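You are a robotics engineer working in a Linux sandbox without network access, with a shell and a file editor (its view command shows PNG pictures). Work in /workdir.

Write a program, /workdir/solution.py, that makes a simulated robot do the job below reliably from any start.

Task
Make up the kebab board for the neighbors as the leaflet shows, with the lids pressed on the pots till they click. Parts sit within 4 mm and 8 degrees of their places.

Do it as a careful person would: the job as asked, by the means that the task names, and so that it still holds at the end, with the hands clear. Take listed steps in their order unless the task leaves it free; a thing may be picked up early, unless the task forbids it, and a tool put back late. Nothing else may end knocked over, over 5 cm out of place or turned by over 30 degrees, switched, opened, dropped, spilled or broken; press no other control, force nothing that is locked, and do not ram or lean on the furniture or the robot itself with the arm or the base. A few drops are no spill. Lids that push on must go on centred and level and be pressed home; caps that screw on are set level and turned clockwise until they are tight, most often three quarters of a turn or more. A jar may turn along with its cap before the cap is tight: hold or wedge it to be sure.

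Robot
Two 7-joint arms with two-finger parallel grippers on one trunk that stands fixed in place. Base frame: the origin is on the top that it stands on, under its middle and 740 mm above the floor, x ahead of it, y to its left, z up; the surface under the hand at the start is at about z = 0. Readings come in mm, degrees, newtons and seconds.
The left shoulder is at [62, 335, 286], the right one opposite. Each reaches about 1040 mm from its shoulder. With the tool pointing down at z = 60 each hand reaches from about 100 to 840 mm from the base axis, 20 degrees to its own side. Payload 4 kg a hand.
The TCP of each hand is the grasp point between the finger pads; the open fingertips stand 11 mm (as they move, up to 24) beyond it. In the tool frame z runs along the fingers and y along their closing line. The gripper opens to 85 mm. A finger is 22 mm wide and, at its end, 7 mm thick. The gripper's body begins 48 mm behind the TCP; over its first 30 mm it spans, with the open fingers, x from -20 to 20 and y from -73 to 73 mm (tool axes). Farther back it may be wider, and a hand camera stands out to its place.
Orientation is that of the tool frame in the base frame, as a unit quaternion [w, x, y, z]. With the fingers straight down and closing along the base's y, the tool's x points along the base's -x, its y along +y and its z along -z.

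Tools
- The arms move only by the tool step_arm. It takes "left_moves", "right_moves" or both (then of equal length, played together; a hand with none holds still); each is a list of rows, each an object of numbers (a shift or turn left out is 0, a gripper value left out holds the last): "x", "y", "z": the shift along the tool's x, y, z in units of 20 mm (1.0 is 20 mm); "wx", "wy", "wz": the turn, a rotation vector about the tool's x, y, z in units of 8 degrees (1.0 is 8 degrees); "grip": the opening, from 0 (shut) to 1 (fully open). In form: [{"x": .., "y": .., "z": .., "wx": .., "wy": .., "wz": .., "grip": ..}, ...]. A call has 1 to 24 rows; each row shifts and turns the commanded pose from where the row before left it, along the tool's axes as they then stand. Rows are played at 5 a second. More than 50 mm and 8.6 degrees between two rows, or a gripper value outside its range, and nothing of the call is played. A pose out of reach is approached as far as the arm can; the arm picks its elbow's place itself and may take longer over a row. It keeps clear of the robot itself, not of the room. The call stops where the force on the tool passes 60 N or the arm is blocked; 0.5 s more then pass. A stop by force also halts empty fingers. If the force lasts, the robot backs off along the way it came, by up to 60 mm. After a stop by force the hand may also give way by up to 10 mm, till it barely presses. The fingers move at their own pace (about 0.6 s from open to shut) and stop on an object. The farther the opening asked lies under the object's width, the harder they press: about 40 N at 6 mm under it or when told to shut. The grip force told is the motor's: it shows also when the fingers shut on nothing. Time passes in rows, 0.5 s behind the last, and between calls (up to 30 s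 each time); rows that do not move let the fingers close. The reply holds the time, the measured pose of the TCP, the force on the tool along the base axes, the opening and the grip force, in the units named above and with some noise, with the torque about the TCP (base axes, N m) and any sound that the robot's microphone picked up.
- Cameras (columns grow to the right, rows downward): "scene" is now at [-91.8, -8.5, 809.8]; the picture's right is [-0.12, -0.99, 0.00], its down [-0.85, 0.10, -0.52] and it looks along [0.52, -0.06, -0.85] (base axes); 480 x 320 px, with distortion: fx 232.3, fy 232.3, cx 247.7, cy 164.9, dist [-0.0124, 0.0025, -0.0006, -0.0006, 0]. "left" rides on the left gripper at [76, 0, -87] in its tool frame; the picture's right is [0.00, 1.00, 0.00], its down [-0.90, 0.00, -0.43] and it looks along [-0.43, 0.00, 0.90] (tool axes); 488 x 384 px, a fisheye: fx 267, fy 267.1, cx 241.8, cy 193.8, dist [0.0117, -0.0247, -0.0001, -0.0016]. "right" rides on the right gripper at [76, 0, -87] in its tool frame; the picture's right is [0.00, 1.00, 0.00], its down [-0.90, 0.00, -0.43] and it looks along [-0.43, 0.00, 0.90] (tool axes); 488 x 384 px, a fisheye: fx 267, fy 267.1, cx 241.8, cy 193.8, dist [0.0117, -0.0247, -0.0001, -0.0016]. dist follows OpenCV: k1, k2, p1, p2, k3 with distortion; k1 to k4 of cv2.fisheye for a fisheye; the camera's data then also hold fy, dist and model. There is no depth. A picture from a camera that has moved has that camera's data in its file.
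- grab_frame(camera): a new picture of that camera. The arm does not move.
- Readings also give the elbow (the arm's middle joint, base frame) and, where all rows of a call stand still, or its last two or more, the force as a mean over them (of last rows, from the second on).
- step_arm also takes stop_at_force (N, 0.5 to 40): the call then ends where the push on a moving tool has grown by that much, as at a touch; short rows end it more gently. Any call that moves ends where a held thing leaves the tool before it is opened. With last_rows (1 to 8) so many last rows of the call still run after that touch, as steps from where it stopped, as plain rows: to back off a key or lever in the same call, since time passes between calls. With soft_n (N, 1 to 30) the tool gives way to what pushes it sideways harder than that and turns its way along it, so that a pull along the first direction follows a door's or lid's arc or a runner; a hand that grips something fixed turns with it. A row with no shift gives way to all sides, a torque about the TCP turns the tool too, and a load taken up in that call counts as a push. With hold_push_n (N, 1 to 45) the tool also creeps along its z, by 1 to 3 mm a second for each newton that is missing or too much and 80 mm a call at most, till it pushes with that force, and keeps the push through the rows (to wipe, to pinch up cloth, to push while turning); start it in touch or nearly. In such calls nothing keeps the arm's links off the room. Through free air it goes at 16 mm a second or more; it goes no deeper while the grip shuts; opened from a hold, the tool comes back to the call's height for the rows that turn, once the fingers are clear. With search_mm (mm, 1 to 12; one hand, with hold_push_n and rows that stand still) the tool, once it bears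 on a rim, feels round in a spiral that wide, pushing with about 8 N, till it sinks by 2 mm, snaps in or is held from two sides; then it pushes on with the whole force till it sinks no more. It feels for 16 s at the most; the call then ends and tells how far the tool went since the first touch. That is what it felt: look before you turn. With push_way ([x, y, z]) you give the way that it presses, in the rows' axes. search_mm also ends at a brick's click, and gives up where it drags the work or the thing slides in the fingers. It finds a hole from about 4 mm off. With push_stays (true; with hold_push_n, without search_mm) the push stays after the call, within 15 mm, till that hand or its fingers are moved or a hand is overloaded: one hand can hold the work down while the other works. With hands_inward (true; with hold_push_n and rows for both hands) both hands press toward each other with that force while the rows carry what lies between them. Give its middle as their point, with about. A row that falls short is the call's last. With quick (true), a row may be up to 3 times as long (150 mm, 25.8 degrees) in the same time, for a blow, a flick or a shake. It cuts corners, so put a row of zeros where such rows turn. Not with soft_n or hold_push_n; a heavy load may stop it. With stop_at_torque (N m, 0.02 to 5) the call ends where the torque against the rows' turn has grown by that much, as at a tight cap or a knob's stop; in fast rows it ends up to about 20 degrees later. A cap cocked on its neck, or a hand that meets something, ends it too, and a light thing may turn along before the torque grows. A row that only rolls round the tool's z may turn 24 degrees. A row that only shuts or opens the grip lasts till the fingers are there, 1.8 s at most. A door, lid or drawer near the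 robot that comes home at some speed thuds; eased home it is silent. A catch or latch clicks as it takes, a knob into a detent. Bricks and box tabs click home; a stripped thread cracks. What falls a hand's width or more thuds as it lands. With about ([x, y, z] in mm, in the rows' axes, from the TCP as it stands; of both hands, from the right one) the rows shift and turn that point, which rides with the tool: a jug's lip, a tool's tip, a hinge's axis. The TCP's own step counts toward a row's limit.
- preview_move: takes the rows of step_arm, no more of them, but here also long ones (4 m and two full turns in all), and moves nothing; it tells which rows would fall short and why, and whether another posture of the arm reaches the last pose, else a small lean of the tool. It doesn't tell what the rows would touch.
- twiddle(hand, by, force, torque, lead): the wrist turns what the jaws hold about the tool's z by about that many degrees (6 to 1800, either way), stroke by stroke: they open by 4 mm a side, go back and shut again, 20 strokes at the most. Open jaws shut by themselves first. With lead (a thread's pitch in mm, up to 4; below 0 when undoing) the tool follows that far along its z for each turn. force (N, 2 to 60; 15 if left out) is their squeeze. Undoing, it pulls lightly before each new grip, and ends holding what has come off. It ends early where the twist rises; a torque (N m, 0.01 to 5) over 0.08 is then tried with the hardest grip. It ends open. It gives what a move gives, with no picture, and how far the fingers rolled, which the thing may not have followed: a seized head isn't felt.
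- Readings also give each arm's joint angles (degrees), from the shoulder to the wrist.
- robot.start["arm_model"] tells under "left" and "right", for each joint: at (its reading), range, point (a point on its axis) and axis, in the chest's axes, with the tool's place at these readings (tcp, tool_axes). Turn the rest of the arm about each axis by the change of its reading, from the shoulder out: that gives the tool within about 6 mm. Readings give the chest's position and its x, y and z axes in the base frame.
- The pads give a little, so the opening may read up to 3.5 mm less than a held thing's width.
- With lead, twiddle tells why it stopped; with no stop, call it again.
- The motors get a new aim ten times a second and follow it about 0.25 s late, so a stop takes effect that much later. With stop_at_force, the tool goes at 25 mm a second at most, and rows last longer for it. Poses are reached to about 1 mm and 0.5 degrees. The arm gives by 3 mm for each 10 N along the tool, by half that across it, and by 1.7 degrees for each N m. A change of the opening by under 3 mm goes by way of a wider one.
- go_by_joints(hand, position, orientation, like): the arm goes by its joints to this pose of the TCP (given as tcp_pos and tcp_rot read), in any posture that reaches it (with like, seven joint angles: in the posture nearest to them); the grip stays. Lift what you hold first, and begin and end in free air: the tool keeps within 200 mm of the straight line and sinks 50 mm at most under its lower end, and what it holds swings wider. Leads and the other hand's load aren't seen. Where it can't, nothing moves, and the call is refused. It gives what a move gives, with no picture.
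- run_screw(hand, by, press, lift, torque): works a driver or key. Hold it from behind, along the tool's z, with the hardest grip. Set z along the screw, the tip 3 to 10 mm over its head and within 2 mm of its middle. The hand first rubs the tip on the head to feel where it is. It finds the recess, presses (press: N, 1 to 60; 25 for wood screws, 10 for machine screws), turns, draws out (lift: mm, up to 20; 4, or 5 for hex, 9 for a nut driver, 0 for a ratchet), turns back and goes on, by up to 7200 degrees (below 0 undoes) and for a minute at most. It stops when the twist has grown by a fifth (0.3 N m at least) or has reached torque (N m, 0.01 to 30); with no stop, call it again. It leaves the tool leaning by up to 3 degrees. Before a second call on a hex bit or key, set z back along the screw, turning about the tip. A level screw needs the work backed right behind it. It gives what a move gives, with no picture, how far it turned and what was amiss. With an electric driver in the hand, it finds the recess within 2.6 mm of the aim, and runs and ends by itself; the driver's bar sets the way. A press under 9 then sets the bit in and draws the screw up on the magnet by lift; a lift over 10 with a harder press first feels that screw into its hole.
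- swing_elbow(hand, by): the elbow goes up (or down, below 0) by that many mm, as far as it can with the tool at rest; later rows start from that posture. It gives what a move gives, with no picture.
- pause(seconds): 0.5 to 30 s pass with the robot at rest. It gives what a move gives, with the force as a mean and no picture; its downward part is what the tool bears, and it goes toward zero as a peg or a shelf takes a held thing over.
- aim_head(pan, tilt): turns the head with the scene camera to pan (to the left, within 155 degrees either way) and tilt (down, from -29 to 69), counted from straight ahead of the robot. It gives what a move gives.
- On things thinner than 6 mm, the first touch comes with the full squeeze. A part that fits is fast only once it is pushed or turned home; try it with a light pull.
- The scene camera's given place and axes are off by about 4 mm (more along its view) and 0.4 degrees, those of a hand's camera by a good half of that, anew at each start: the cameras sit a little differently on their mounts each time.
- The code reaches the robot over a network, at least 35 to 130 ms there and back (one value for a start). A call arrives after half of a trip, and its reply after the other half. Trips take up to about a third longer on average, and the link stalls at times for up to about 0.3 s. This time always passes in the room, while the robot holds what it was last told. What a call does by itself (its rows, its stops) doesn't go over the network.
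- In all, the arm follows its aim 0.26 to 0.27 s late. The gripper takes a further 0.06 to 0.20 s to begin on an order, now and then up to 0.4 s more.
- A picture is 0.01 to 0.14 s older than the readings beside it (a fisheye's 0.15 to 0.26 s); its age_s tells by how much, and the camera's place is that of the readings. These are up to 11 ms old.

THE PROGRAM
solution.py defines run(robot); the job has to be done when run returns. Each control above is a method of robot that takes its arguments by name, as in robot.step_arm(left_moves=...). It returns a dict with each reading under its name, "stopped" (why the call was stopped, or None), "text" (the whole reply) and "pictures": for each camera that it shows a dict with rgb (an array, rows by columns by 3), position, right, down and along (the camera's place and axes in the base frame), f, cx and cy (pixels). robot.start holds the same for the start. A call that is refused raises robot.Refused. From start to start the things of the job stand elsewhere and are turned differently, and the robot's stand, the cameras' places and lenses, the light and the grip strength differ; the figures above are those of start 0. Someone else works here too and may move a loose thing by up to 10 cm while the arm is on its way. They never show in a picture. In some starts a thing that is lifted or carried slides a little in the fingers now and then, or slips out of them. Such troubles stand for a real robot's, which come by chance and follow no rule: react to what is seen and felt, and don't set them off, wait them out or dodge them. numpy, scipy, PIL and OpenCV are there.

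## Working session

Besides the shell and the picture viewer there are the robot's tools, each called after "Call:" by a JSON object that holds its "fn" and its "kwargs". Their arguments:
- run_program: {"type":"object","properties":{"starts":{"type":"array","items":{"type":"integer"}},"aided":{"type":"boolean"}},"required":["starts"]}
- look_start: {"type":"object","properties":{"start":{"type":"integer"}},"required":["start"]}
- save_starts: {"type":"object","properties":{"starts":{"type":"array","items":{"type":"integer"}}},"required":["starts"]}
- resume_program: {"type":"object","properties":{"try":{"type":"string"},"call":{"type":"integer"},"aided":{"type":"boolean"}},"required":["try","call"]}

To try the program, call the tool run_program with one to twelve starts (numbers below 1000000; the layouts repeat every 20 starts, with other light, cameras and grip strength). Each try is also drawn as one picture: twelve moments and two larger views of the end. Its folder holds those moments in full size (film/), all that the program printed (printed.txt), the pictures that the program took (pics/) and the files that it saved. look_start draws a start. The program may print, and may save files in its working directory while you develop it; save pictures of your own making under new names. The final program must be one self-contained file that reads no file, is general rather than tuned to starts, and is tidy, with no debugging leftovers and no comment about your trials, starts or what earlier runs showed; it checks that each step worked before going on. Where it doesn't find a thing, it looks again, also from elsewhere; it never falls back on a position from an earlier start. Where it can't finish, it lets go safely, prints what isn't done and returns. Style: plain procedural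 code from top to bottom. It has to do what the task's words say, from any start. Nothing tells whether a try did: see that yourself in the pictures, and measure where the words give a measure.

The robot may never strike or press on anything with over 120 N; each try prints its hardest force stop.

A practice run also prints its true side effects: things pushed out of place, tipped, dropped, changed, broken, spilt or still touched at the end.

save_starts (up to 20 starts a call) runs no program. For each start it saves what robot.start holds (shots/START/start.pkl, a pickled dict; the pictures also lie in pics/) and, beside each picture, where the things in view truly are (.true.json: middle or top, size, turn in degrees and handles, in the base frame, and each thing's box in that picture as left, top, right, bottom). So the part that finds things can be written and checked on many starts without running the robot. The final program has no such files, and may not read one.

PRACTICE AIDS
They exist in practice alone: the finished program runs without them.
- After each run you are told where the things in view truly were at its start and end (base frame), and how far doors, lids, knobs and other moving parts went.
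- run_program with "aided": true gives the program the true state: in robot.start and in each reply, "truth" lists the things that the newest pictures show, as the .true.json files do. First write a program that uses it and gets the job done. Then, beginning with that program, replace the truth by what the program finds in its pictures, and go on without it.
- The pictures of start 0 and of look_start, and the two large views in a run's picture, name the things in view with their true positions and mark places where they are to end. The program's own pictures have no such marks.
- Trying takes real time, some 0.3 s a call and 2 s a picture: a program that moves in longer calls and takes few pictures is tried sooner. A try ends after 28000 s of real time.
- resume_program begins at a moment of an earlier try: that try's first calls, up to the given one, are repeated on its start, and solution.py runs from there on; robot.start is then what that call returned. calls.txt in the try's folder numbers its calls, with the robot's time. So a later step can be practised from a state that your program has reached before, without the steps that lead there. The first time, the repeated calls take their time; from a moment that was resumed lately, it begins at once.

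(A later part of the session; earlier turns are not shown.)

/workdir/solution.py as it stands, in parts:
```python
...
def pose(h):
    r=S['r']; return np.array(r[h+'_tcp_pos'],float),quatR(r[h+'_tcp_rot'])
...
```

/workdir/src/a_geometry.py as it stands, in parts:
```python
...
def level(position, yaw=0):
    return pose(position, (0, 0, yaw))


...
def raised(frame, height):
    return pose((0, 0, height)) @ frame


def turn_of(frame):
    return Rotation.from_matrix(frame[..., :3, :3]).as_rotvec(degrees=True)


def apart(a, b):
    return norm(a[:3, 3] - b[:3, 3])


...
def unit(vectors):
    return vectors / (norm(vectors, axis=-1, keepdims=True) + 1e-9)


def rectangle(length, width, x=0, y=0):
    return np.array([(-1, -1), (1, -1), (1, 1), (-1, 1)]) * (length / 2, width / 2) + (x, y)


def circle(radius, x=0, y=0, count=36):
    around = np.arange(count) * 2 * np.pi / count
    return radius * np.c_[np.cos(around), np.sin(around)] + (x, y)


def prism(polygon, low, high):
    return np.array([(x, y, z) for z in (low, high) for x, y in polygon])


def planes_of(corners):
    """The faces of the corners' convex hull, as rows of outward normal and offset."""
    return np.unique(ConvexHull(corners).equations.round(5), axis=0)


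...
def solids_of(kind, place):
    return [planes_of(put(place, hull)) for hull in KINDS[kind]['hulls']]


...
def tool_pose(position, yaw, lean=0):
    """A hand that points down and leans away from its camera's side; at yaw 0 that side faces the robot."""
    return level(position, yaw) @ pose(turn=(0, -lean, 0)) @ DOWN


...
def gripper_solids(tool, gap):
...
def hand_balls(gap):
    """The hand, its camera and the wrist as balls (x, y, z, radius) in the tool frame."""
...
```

View /workdir/out/a.png

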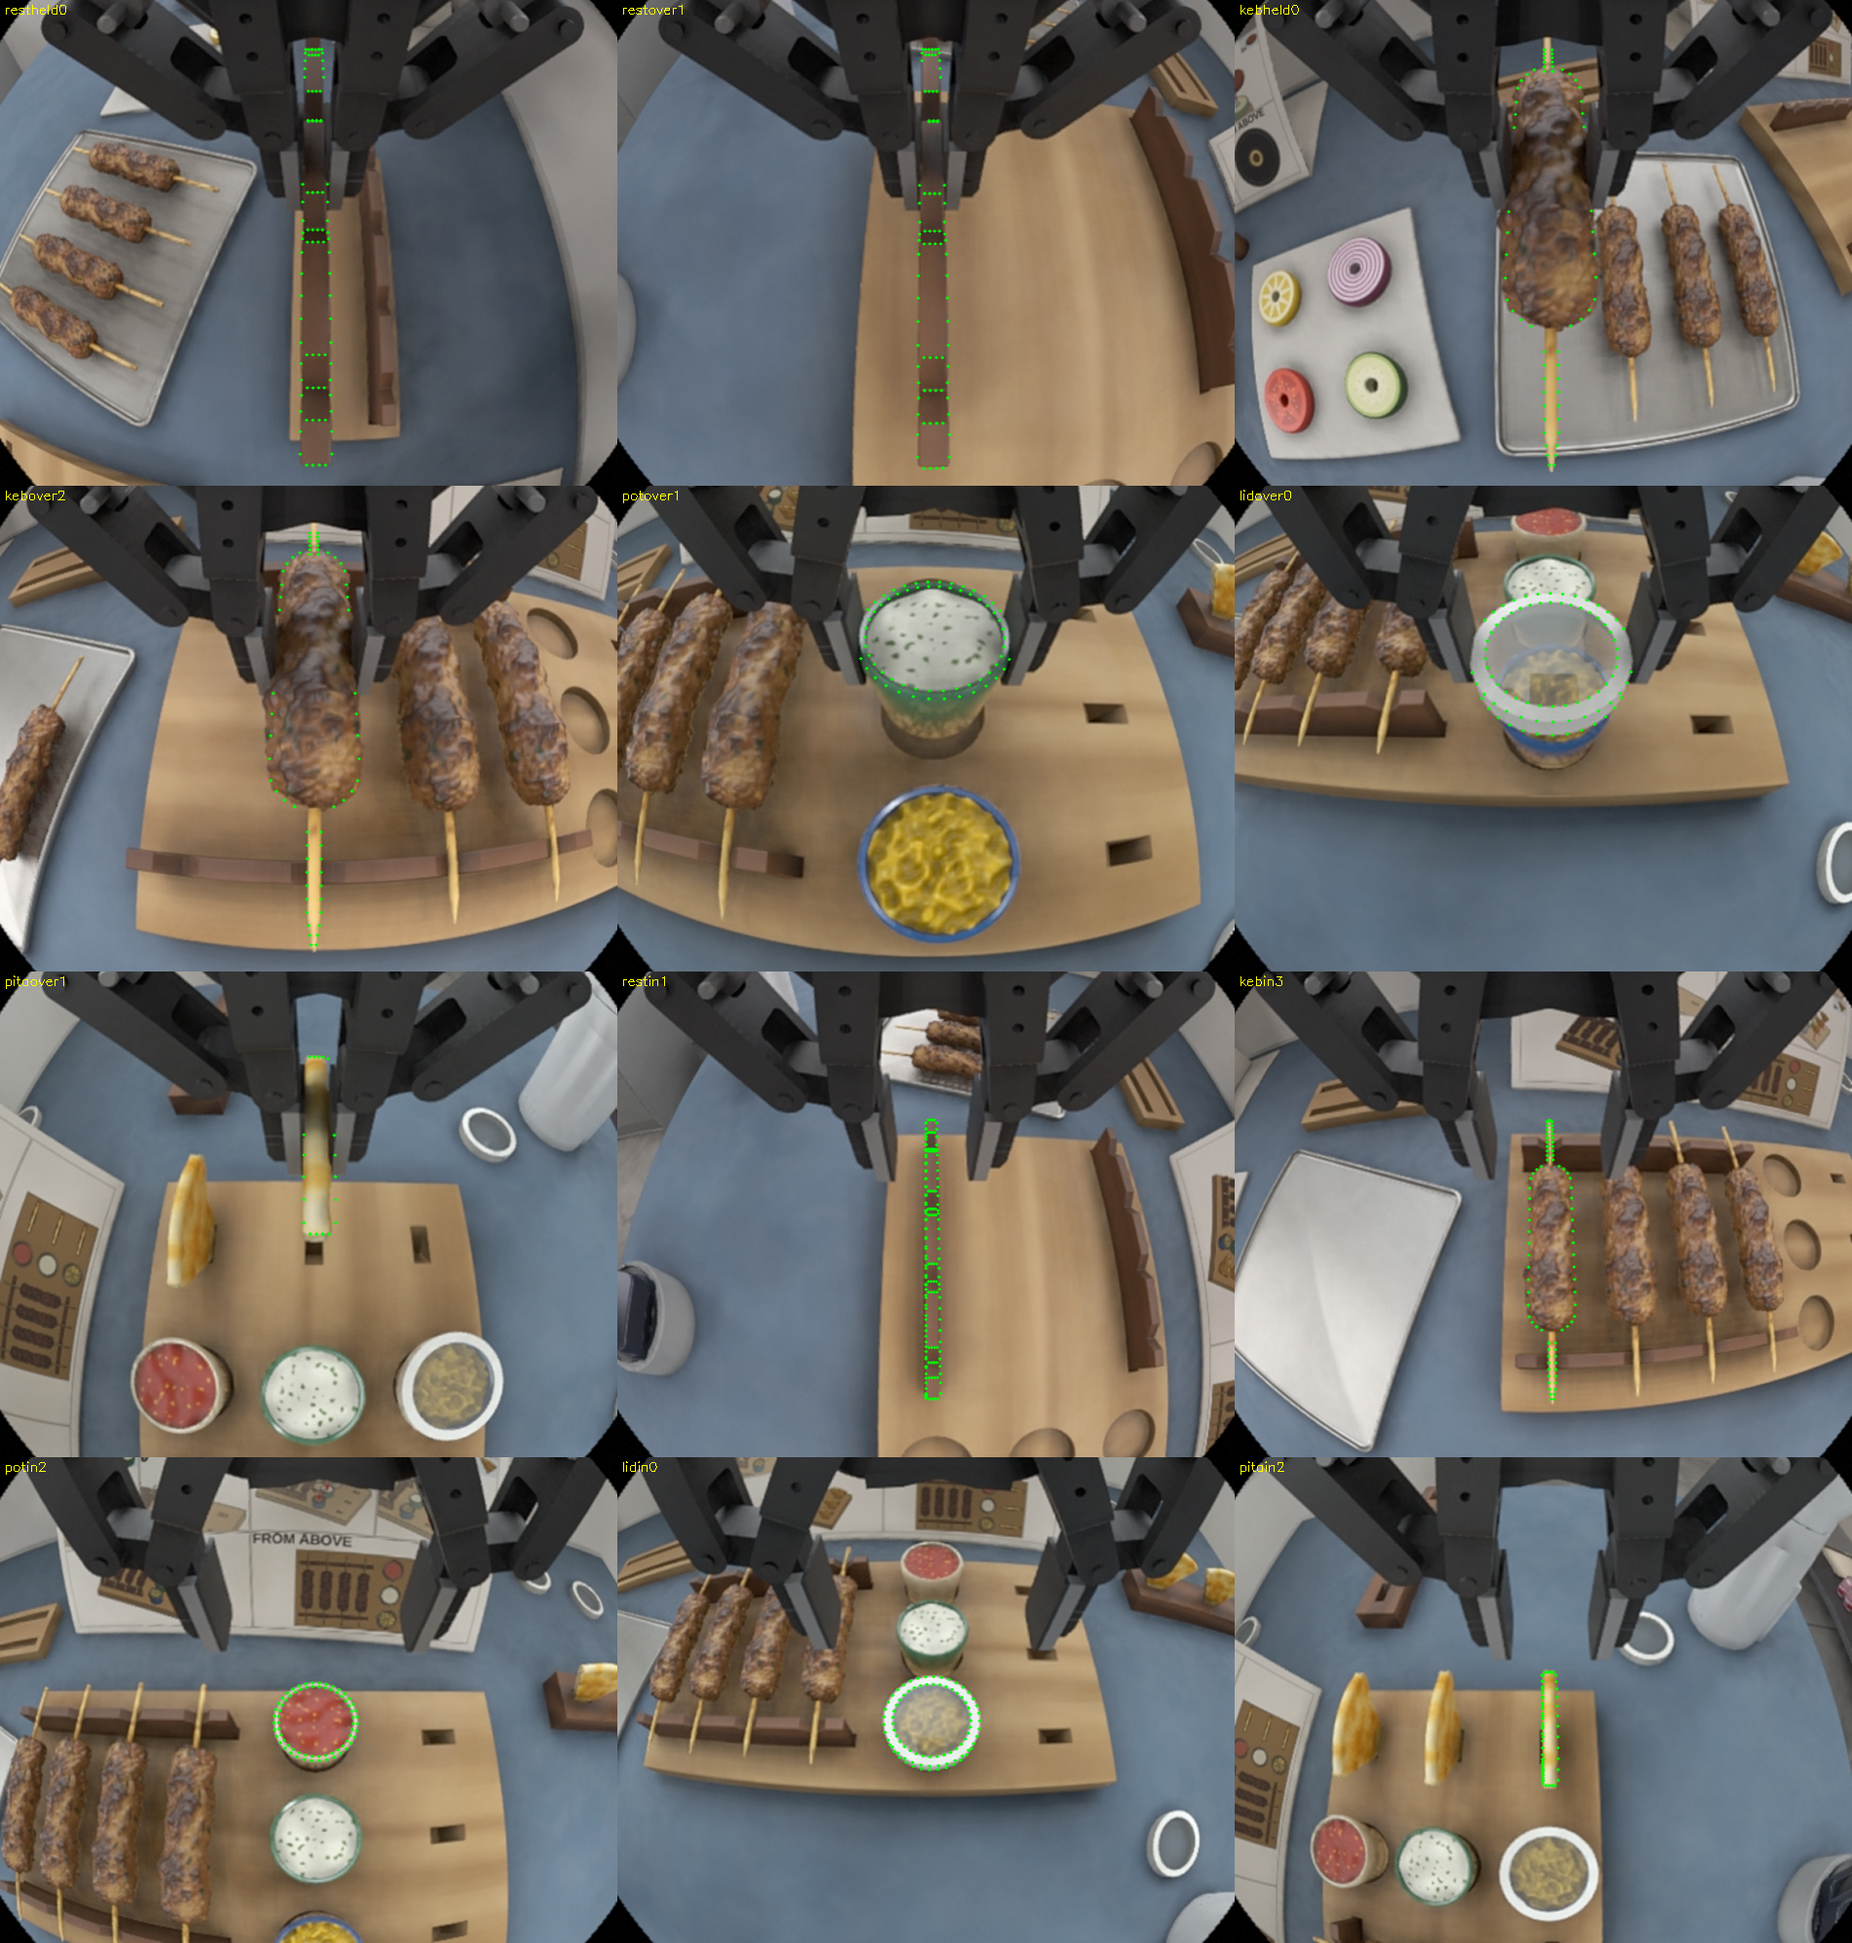

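```bash
cd /workdir; cat > src/d_motion.py <<'E'

# ---------------------------------------------------------------- talking to the robot

STATE = {}     # the robot, its last reading, the board's pose and each camera's colour balance
ARMS = {}      # for each hand: its commanded pose, its camera's correction and whether it is parked
THINGS = []    # the parts in the room: kind, pose, and the step that put them on the board
ROOM = []      # solids that stay where they are


def call(control, **arguments):
    reply = getattr(STATE['robot'], control)(**arguments)
    STATE['reading'] = reply
    STATE['clicked'] |= 'snap' in reply['text']
    return reply


def tool_of(hand):
    w, x, y, z = STATE['reading'][hand + '_tcp_rot']
    return pose(STATE['reading'][hand + '_tcp_pos'], Rotation.from_quat([x, y, z, w]).as_rotvec(degrees=True))


def gap_of(hand):
    return STATE['reading'][hand + '_finger_gap']


def look(camera):
    """Takes a picture and adds the camera's pose and what blocks its view."""
    call('pause', seconds=0.5)
    pic = dict(STATE['robot'].grab_frame(camera=camera)['pictures'][camera], camera=camera, blockers=[])
    pic['smooth'] = pic['rgb'].astype(np.float32)
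    if camera in HANDS:
        pic['eye'] = tool_of(camera) @ CAMERA_MOUNT @ ARMS[camera]['mount']
        pic['blockers'] = gripper_solids(tool_of(camera), gap_of(camera))
    else:
        pic['eye'] = np.r_[np.array([pic[key] for key in ('right', 'down', 'along', 'position')]).T, [(0, 0, 0, 1)]]
    return pic


def set_gap(hand, gap):
    call('step_arm', **{hand + '_moves': [{'grip': gap / OPEN}]})


def play(hand, poses, gap=None, **options):
    """Leads the hand through the poses. Tells whether it got to the end without a stop."""
    arm = ARMS[hand]
    arm['parked'] = False
    for first in range(0, len(poses), 24):
        rows, chunk = [], poses[first:first + 24]
        for before, after in zip([arm['aim'], *chunk], chunk):
            step = inv(before) @ after
            rows.append(dict(zip(('x', 'y', 'z', 'wx', 'wy', 'wz'), np.r_[step[:3, 3] / 20, turn_of(step) / 8].tolist())))
        if gap is not None:
            rows[0]['grip'] = gap / OPEN
        stopped = call('step_arm', **{hand + '_moves': rows}, **options)['stopped']
        arm['aim'] = tool_of(hand) if stopped else chunk[-1]
        if stopped:
            return False
    return True


def blend(a, b, share):
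    result = a @ pose(turn=share * turn_of(inv(a) @ b))
    result[:3, 3] = a[:3, 3] + share * (b[:3, 3] - a[:3, 3])
    return result


def move(hand, goal, step=30, **options):
    """Moves in a straight line; step is the length of a row."""
    start = ARMS[hand]['aim']
    count = int(max(apart(start, goal) / step, norm(turn_of(inv(start) @ goal)) / 6)) + 1
    return play(hand, [blend(start, goal, (i + 1) / count) for i in range(count)], **options)


def feel(hand, goal, force, step=5):
    """Moves slowly and stops at a touch. Tells whether the way was free."""
    return move(hand, goal, step, stop_at_force=force)


def settle(hand, goal, tolerance):
    """Corrects the hand's pose until it reads close to the goal."""
    for _ in range(4):
        off = inv(goal) @ tool_of(hand)
        if norm(off[:2, 3]) < tolerance and abs(off[2, 3]) < 1.5 and norm(turn_of(off)) < 0.45:
            return
        ARMS[hand]['aim'] = blend(ARMS[hand]['aim'], tool_of(hand), 0.7)
        move(hand, goal)


# ---------------------------------------------------------------- planning motions

def obstacles(but=None):
    solids = ROOM + (solids_of('board', STATE['board']) if 'board' in STATE else [])
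    for thing in THINGS:
        if thing is not but:
            solids = solids + solids_of(thing['kind'], thing['pose']) + stand_of(thing)
    return solids


def stand_of(thing):
    """The piece of the holder or rack that a waiting rest or pita stands in."""
    size = {'rest': (212, 30, 20), 'pita': (100, 50, 28)}.get(thing['kind'])
    if not size or thing['step'] is not None or thing['pose'][2, 2] < 0.9:
        return []
    return [planes_of(put(raised(thing['pose'], -thing['pose'][2, 3]), prism(rectangle(*size[:2]), 0, size[2])))]


def clearances(tools, balls, solids):
    """For each tool pose, the balls' least distance from each solid."""
    planes = np.concatenate(solids).astype(np.float32)
    centres = (balls[:, :3] @ tools[:, :3, :3].transpose(0, 2, 1) + tools[:, None, :3, 3]).astype(np.float32)
    firsts = np.cumsum([0] + [len(solid) for solid in solids[:-1]])
    return (np.maximum.reduceat(centres @ planes[:, :3].T + planes[:, 3], firsts, -1) - balls[:, 3:]).min(1)


def coordinates(hand, tool, near=180):
    """A tool pose as position, yaw and lean, with the yaw unwound the way the wrist can turn."""
    x, y, z, w = Rotation.from_matrix((tool @ DOWN)[:3, :3]).as_quat()
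    yaw = 2 * np.degrees(np.arctan2(z, w))
    lean = turn_of(level((0, 0, 0), -yaw) @ tool @ DOWN)[:2]
    yaw += 360 * round((near + bearing(hand, tool[:3, 3]) - yaw) / 360)
    return np.array([*tool[:3, 3], yaw, *lean])


def present(hand):
    """The coordinates of the hand's commanded pose."""
    roll = STATE['reading'][hand + '_joint angles'][6]
    return coordinates(hand, ARMS[hand]['aim'], 180 - roll if hand == 'left' else 180 + roll)


def poses_of(nodes):
    return np.array([level(node[:3], node[3]) @ pose(turn=(*node[4:], 0)) @ DOWN for node in nodes])


def bearing(hand, points):
    offset = points - SHOULDER[hand]
    return np.degrees(np.arctan2(offset[..., 1], offset[..., 0]))


def strain(hand, nodes, tools):
    """How near the arm is to its limits at each pose: 0 at ease, 100 at a limit."""
    wrist = tools[:, :3, 3] - WRIST * tools[:, :3, 2]
    arm = wrist - SHOULDER[hand]
    span = norm(arm, axis=1)
    drop = np.arccos(np.clip((span ** 2 + FOREARM ** 2 - UPPER_ARM ** 2) / (2 * span * FOREARM), -1, 1))[:, None]
    upward = unit((0, 0, 1) - unit(arm) * unit(arm)[:, 2:])
    forearm = unit(arm) * np.cos(drop) - upward * np.sin(drop)
    bend = np.degrees(np.arccos(np.clip((forearm * tools[:, :3, 2]).sum(1), -1, 1)))
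    roll = np.abs(nodes[:, 3] - bearing(hand, wrist) - 180)
    way = SHOULDER[hand][:2] + np.linspace(0, 1, 12)[:, None, None] * arm[:, :2]
    limits = ((span, 310, 250), (span, 670, 725), (bend, 95, 115), (bend, 25, -10), (roll, 120, 175),
              (np.abs(bearing(hand, wrist)), 90, 140), (norm(way, axis=-1).min(0), 150, 70))
    return sum(100 * np.maximum((value - easy) / (limit - easy), 0) ** 3 for value, easy, limit in limits)


def trouble(hand, tools, gap, solids, backs=(0,)):
    """The cost of each tool pose and of the way back from it along the fingers."""
    cost, yaws = 0, None
    for back in backs:
        backed = np.array(tools) @ pose((0, 0, -back))
        nodes = np.array([coordinates(hand, tool) for tool in backed])
        room = clearances(backed, hand_balls(gap), solids)
        crowding = (np.maximum(14 - room, 0) ** 2 / 20 + 60 * np.maximum(-room, 0)).sum(1)
        cost, yaws = np.maximum(cost, crowding + strain(hand, nodes, backed)), nodes[:, 3]
    return cost, yaws


def densify(nodes):
    rows = []
    for a, b in zip(nodes, nodes[1:]):
        count = int(max(norm((b - a)[:3]) / 40, norm((b - a)[3:]) / 8)) + 1
        rows += [a + (b - a) * (i + 1) / count for i in range(count)]
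    return np.array(rows)


def route(hand, goal, balls):
    """Poses that lead to the goal: up, across and down, bent around whatever is in the way."""
    start, end, solids = present(hand), coordinates(hand, goal), obstacles()
    best = np.array([start, start, (start + end) / 2, end, end])
    best[1:4, 2] = max(start[2], end[2])
    least, random = np.inf, np.random.default_rng(0)
    for attempt in range(300):
        nodes = best.copy()
        if attempt:
            chosen = np.flatnonzero(random.random(3) < 0.6) + 1
            nodes[chosen] += random.normal(size=6) * (60, 60, 40, 25, 5, 5) * random.choice((0.3, 1))
        rows = densify(nodes)
        tools = poses_of(rows)
        room = clearances(tools, balls, solids).min(1)
        cost = (np.maximum(30 - room, 0) ** 2).sum() + strain(hand, rows, tools).sum()
        if cost + 10 * len(rows) < least:
            best, least, path, tightest = nodes, cost + 10 * len(rows), tools, room.min()
        if cost < 100 and tools is path:
            break
    if tightest < min(0, clearances(np.array([ARMS[hand]['aim'], goal]), balls, solids).min() - 2):
        raise RuntimeError('no clear way for the %s hand' % hand)
    return path


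def travel(hand, goal, gap=None, load=np.zeros((0, 4))):
    """Goes to the goal through free air, with the other hand out of the way. Tells whether it got there."""
    for other in HANDS:
        if other != hand and not ARMS[other]['parked']:
            park(other)
    return fly(hand, goal, gap, load)


def fly(hand, goal, gap=None, load=np.zeros((0, 4))):
    balls = np.r_[hand_balls(max(gap or 0, gap_of(hand))), load]
    arrived = play(hand, list(route(hand, goal, balls)), gap)
    off = inv(goal) @ tool_of(hand)
    arrived = arrived and norm(off[:3, 3]) < 8 and norm(turn_of(off)) < 3
    ARMS[hand]['aim'] = blend(ARMS[hand]['aim'], tool_of(hand), 0.4 if arrived else 1)
    return arrived


def easiest(hands, tools):
    """The hand and the pose, among the given ones, that are easiest to get to."""
    options = []
    for hand in hands:
        cost, yaws = trouble(hand, tools, OPEN, obstacles())
        cost += np.abs(yaws - present(hand)[3]) / 20 + 40 * (1 - np.array(tools)[:, 2, 2] ** 2) + 5 * ARMS[hand]['parked']
        options.append((cost.min(), hand, tools[cost.argmin()]))
    return min(options, key=lambda option: option[0])[1:]


def park(hand):
    spot = SHOULDER[hand] * (1, 2, 1) + (220, 0, 50)
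    fly(*easiest([hand], [tool_pose(spot, yaw) for yaw in range(0, 360, 30)]))
    ARMS[hand]['parked'] = True


def view(target, height, hands=HANDS, yaws=range(0, 360, 30), leans=(-15, 0, 15, 30)):
    """Brings a hand camera over the target and takes a picture."""
    hand, tool = easiest(hands, [tool_pose(target, yaw, lean) @ pose((-30, 0, -height)) for yaw in yaws for lean in leans])
    travel(hand, tool, OPEN)
    return look(hand)


def begin(robot):
    STATE.clear()
    STATE.update(robot=robot, reading=robot.start, clicked=False)
    ARMS.update({hand: dict(aim=tool_of(hand), mount=np.eye(4), parked=False) for hand in HANDS})
    THINGS.clear()
    ROOM[:] = [np.array([(0, 0, 1.0, 0)]), planes_of(prism(circle(65, count=8), 0, 900))]
    for x, y, _ in SHOULDER.values():
        ROOM.append(planes_of(prism(circle(52, x, y, 12), 0, 230)))
        ROOM.append(planes_of(prism(circle(85, x, y, 12), 225, 350)))

E
cat > dev/rec.py <<'E'


# ---------------------------------------------------------------- development harness
import pickle, time, traceback
np.set_printoptions(precision=1, suppress=True, linewidth=200)
NAMES={'serving board':'board','skewer rest':'rest','lamb kebab':'kebab','rice pot':'rice','tzatziki pot':'tzatziki','harissa pot':'harissa','pot lid':'lid','toasted pita':'pita'}
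DEV=dict(n=0,calls=0,truth=None,log=[],t0=time.time())
def tpose(t):
    c=list(t['centre'])
    if t['name']=='serving board': c[2]=0
    return level(c,t.get('yaw',0))
def tw(T): return np.r_[T[:3,3],turn_of(T)]
def say(*a):
    with open('log.txt','a') as f: print('[%d t%.0f p%d]'%(DEV['calls'],STATE['reading']['t'],DEV['n']),*a,file=f)
def stack(): return [f.name for f in traceback.extract_stack() if f.name in globals() and f.name not in('stack','look','call','run')]
class Proxy:
    def __init__(s,robot): s._r=robot; s.start=robot.start; s.Refused=robot.Refused; DEV['truth']=robot.start.get('truth')
    def __getattr__(s,name):
        def f(**k):
            r=getattr(s._r,name)(**k); DEV['calls']+=1
            if 'truth' in r: DEV['truth']=r['truth']
            if name!='grab_frame':
                ex=[l for l in r['text'].split('\n') if not l.startswith(('t:','left_','right_','chest','head','left joints allow','right joints allow'))]
                DEV['log'].append(dict(n=DEV['calls'],name=name,stack=stack(),keys=[x for x in k],ex=ex,r={a:b for a,b in r.items() if a not in('pictures','text')}))
                ex=[e for e in ex if e and 'changed by as much as was asked' not in e]
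                if ex: say('/'.join(stack()),'!!',*ex)
            return r
        return f
_look=look
def look(camera):
    pic=_look(camera)
    d={k:v for k,v in pic.items() if k not in('smooth','rgb')}
    d.update(png=cv2.imencode('.png',pic['rgb'])[1],truth=DEV['truth'],stack=stack(),call=DEV['calls'],t=STATE['reading']['t'],things=[{k:v for k,v in t.items()} for t in THINGS],board=STATE.get('board'),step=DEV.get('step'),held=DEV.get('held'),room=list(ROOM),white=STATE.get('balance'),
             tool=tool_of(camera) if camera in HANDS else None,gap=gap_of(camera) if camera in HANDS else None)
    pickle.dump(d,open('p%03d.pkl'%DEV['n'],'wb')); pic['truth']=DEV['truth']; DEV['n']+=1
    return pic
_fly=fly
def fly(hand,goal,*a,**k):
    ok=_fly(hand,goal,*a,**k)
    if not ok: say('FLY FAILED',hand,coordinates(hand,goal),'off',tw(inv(goal)@tool_of(hand)),np.round(STATE['reading'][hand+'_joint angles']))
    return ok
def harness(job,robot):
    try: job(Proxy(robot))
    except Exception:
        print(traceback.format_exc()); say(traceback.format_exc())
    say('end; cpu %.0f wall %.0f'%(time.process_time(),time.time()-DEV['t0']))
    pickle.dump(DEV['log'],open('calls.pkl','wb'))
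E
cat > dev/collect.py <<'E'
def job(robot):
    begin(robot)
    for hand in HANDS: park(hand)
    call('aim_head',pan=0,tilt=60)
    pic=look('scene')
    B=tpose([t for t in pic['truth'] if 'board' in t['name']][0]); STATE['board']=B
    bx,by=B[:2,3]
    ROOM.append(planes_of(prism(rectangle(400,480,bx+330,by),0,275)))
    ROOM.append(planes_of(prism(rectangle(400,3000,820,0),0,900)))
    for hand in HANDS:
        side=1 if hand=='left' else -1
        pics=[]
        for turn,h,lean in ((60,200,0),(150,150,0),(215,190,0),(300,130,0))[::side]:
            pics.append(view(B[:3,3]+(0,0,28),h,[hand],[bearing(hand,B[:3,3])+turn],[lean]))
        F,q,v,m=fit('board',B,pics,(3,3,0,0,0,1),mount_sigma=(2,2,2,.4,.4,.4))
        ARMS[hand]['mount']=m; say(hand,tw(inv(B)@F),q,v,tw(m))
        for x,y in ((520,380),(300,400),(150,250)) if side>0 else ((150,-250),(180,-480),(330,-400),(560,-400)):
            view((x,by+y,20),220)
    for hand in HANDS:
        if not ARMS[hand]['parked']: park(hand)
    look('scene')
def run(robot): harness(job,robot)
E
cat > dev/build.sh <<'E'
#!/bin/bash
cd /workdir; cat src/[a-z]_*.py "$@" > solution.py; python3 -m py_compile solution.py && wc -l solution.py
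E
chmod +x dev/build.sh; dev/build.sh dev/rec.py dev/collect.py
```

```text
659 solution.py
```

Call:
{"fn": "run_program", "kwargs": {"starts": [0,1], "aided": true}}

```text
start 0: the program ran to its end; ended at 94 s after 54 calls; force stops 0; side effects: none; picture: runs/007_start0/film.png
truly, at the start (base frame, mm): serving board middle [334.0, -17.0, 14.0], turned -89.0 degrees; skewer rest middle [509.0, 342.0, 31.0], turned -88.0 degrees; skewer rest middle [549.0, 343.0, 31.0], turned -88.0 degrees; lamb kebab middle [334.0, 445.0, 17.0], turned -18.0 degrees; lamb kebab middle [319.0, 395.0, 17.0], turned -17.0 degrees; lamb kebab middle [304.0, 344.0, 17.0], turned -15.0 degrees; lamb kebab middle [290.0, 293.0, 17.0], turned -14.0 degrees; rice pot middle [309.0, -379.0, 21.0], turned -59.0 degrees; toasted pita middle [443.0, -337.0, 47.0], turned -94.0 degrees; tzatziki pot middle [320.0, -265.0, 21.0], turned 80.0 degrees; toasted pita middle [436.0, -437.0, 47.0], turned -94.0 degrees; harissa pot middle [230.0, -535.0, 21.0], turned 30.0 degrees; toasted pita middle [429.0, -537.0, 47.0], turned -94.0 degrees; pot lid middle [604.0, -454.0, 5.0], turned 135.0 degrees; pot lid middle [629.0, -356.0, 5.0], turned -111.0 degrees; pot lid middle [166.0, -290.0, 5.0], turned 64.0 degrees
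truly, at the end (base frame, mm): serving board middle [334.0, -17.0, 14.0], turned -89.0 degrees; skewer rest middle [509.0, 342.0, 31.0], turned -88.0 degrees; skewer rest middle [549.0, 343.0, 31.0], turned -88.0 degrees; lamb kebab middle [334.0, 445.0, 17.0], turned -18.0 degrees; lamb kebab middle [319.0, 395.0, 17.0], turned -17.0 degrees; lamb kebab middle [304.0, 344.0, 17.0], turned -15.0 degrees; lamb kebab middle [290.0, 293.0, 17.0], turned -14.0 degrees; rice pot middle [309.0, -379.0, 21.0], turned -59.0 degrees; toasted pita middle [443.0, -337.0, 47.0], turned -94.0 degrees; tzatziki pot middle [320.0, -265.0, 21.0], turned 80.0 degrees; toasted pita middle [436.0, -437.0, 47.0], turned -94.0 degrees; harissa pot middle [230.0, -535.0, 21.0], turned 30.0 degrees; toasted pita middle [429.0, -537.0, 47.0], turned -94.0 degrees; pot lid middle [604.0, -454.0, 5.0], turned 135.0 degrees; pot lid middle [629.0, -356.0, 5.0], turned -111.0 degrees; pot lid middle [166.0, -290.0, 5.0], turned 64.0 degrees

start 1: the program ran to its end; ended at 99 s after 57 calls; force stops 0; side effects: none; picture: runs/007_start1/film.png
truly, at the start (base frame, mm): serving board middle [293.0, -230.0, 14.0], turned -91.0 degrees; skewer rest middle [492.0, 179.0, 31.0], turned -82.0 degrees; skewer rest middle [532.0, 185.0, 31.0], turned -82.0 degrees; lamb kebab middle [326.0, 208.0, 17.0], turned -4.0 degrees; lamb kebab middle [276.0, 288.0, 13.0], turned 14.0 degrees; lamb kebab middle [295.0, 86.0, 17.0], turned 7.0 degrees; lamb kebab middle [644.0, 157.0, 13.0], turned -104.0 degrees; rice pot middle [275.0, -623.0, 21.0], turned -90.0 degrees; toasted pita middle [451.0, -476.0, 47.0], turned -90.0 degrees; tzatziki pot middle [102.0, -650.0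, 21.0], turned -59.0 degrees; toasted pita middle [450.0, -576.0, 47.0], turned -90.0 degrees; harissa pot middle [374.0, -574.0, 21.0], turned 93.0 degrees; toasted pita middle [450.0, -676.0, 47.0], turned -90.0 degrees; pot lid middle [603.0, -652.0, 5.0], turned 101.0 degrees; pot lid middle [309.0, -737.0, 5.0], turned 42.0 degrees; pot lid middle [644.0, -526.0, 5.0], turned 46.0 degrees
truly, at the end (base frame, mm): serving board middle [293.0, -230.0, 14.0], turned -91.0 degrees; skewer rest middle [492.0, 179.0, 31.0], turned -82.0 degrees; skewer rest middle [532.0, 185.0, 31.0], turned -82.0 degrees; lamb kebab middle [326.0, 208.0, 17.0], turned -4.0 degrees; lamb kebab middle [276.0, 288.0, 13.0], turned 14.0 degrees; lamb kebab middle [295.0, 86.0, 17.0], turned 7.0 degrees; lamb kebab middle [644.0, 157.0, 13.0], turned -104.0 degrees; rice pot middle [275.0, -623.0, 21.0], turned -90.0 degrees; toasted pita middle [451.0, -476.0, 47.0], turned -90.0 degrees; tzatziki pot middle [102.0, -650.0, 21.0], turned -59.0 degrees; toasted pita middle [450.0, -576.0, 47.0], turned -90.0 degrees; harissa pot middle [374.0, -574.0, 21.0], turned 93.0 degrees; toasted pita middle [450.0, -676.0, 47.0], turned -90.0 degrees; pot lid middle [603.0, -652.0, 5.0], turned 101.0 degrees; pot lid middle [309.0, -737.0, 5.0], turned 42.0 degrees; pot lid middle [644.0, -526.0, 5.0], turned 46.0 degrees
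```

```bash
cd /workdir; ls runs; cat runs/00[78]*/log.txt
```

```text
002_start1
003_start0
004_start0
005_start0
006_start0
007_start0
007_start1
[17 t33 p5] left [ 0.2 -0.1  0.   0.   0.  -0.3] 0.8871075847518748 0.8586206896551725 [ 0.8  1.4 -1.5 -0.1  0.4  0.1]
[39 t72 p12] right [ 0.1 -0.2  0.   0.   0.  -0.4] 0.8813087373956374 0.8508620689655172 [ 2.7 -1.2  1.1 -0.1 -0.1 -0.2]
[54 t94 p17] end; cpu 3 wall 136
[18 t34 p5] left [-0.6  0.5  0.   0.   0.  -0.1] 0.8619696944788645 0.8551724137931035 [1.8 3.  1.2 0.3 0.3 0.1]
[42 t78 p12] right [-0.4  0.7  0.   0.   0.  -0.3] 0.8714922721911389 0.8336206896551724 [1.3 3.7 3.8 0.1 0.4 0.1]
[57 t99 p17] end; cpu 4 wall 147
```

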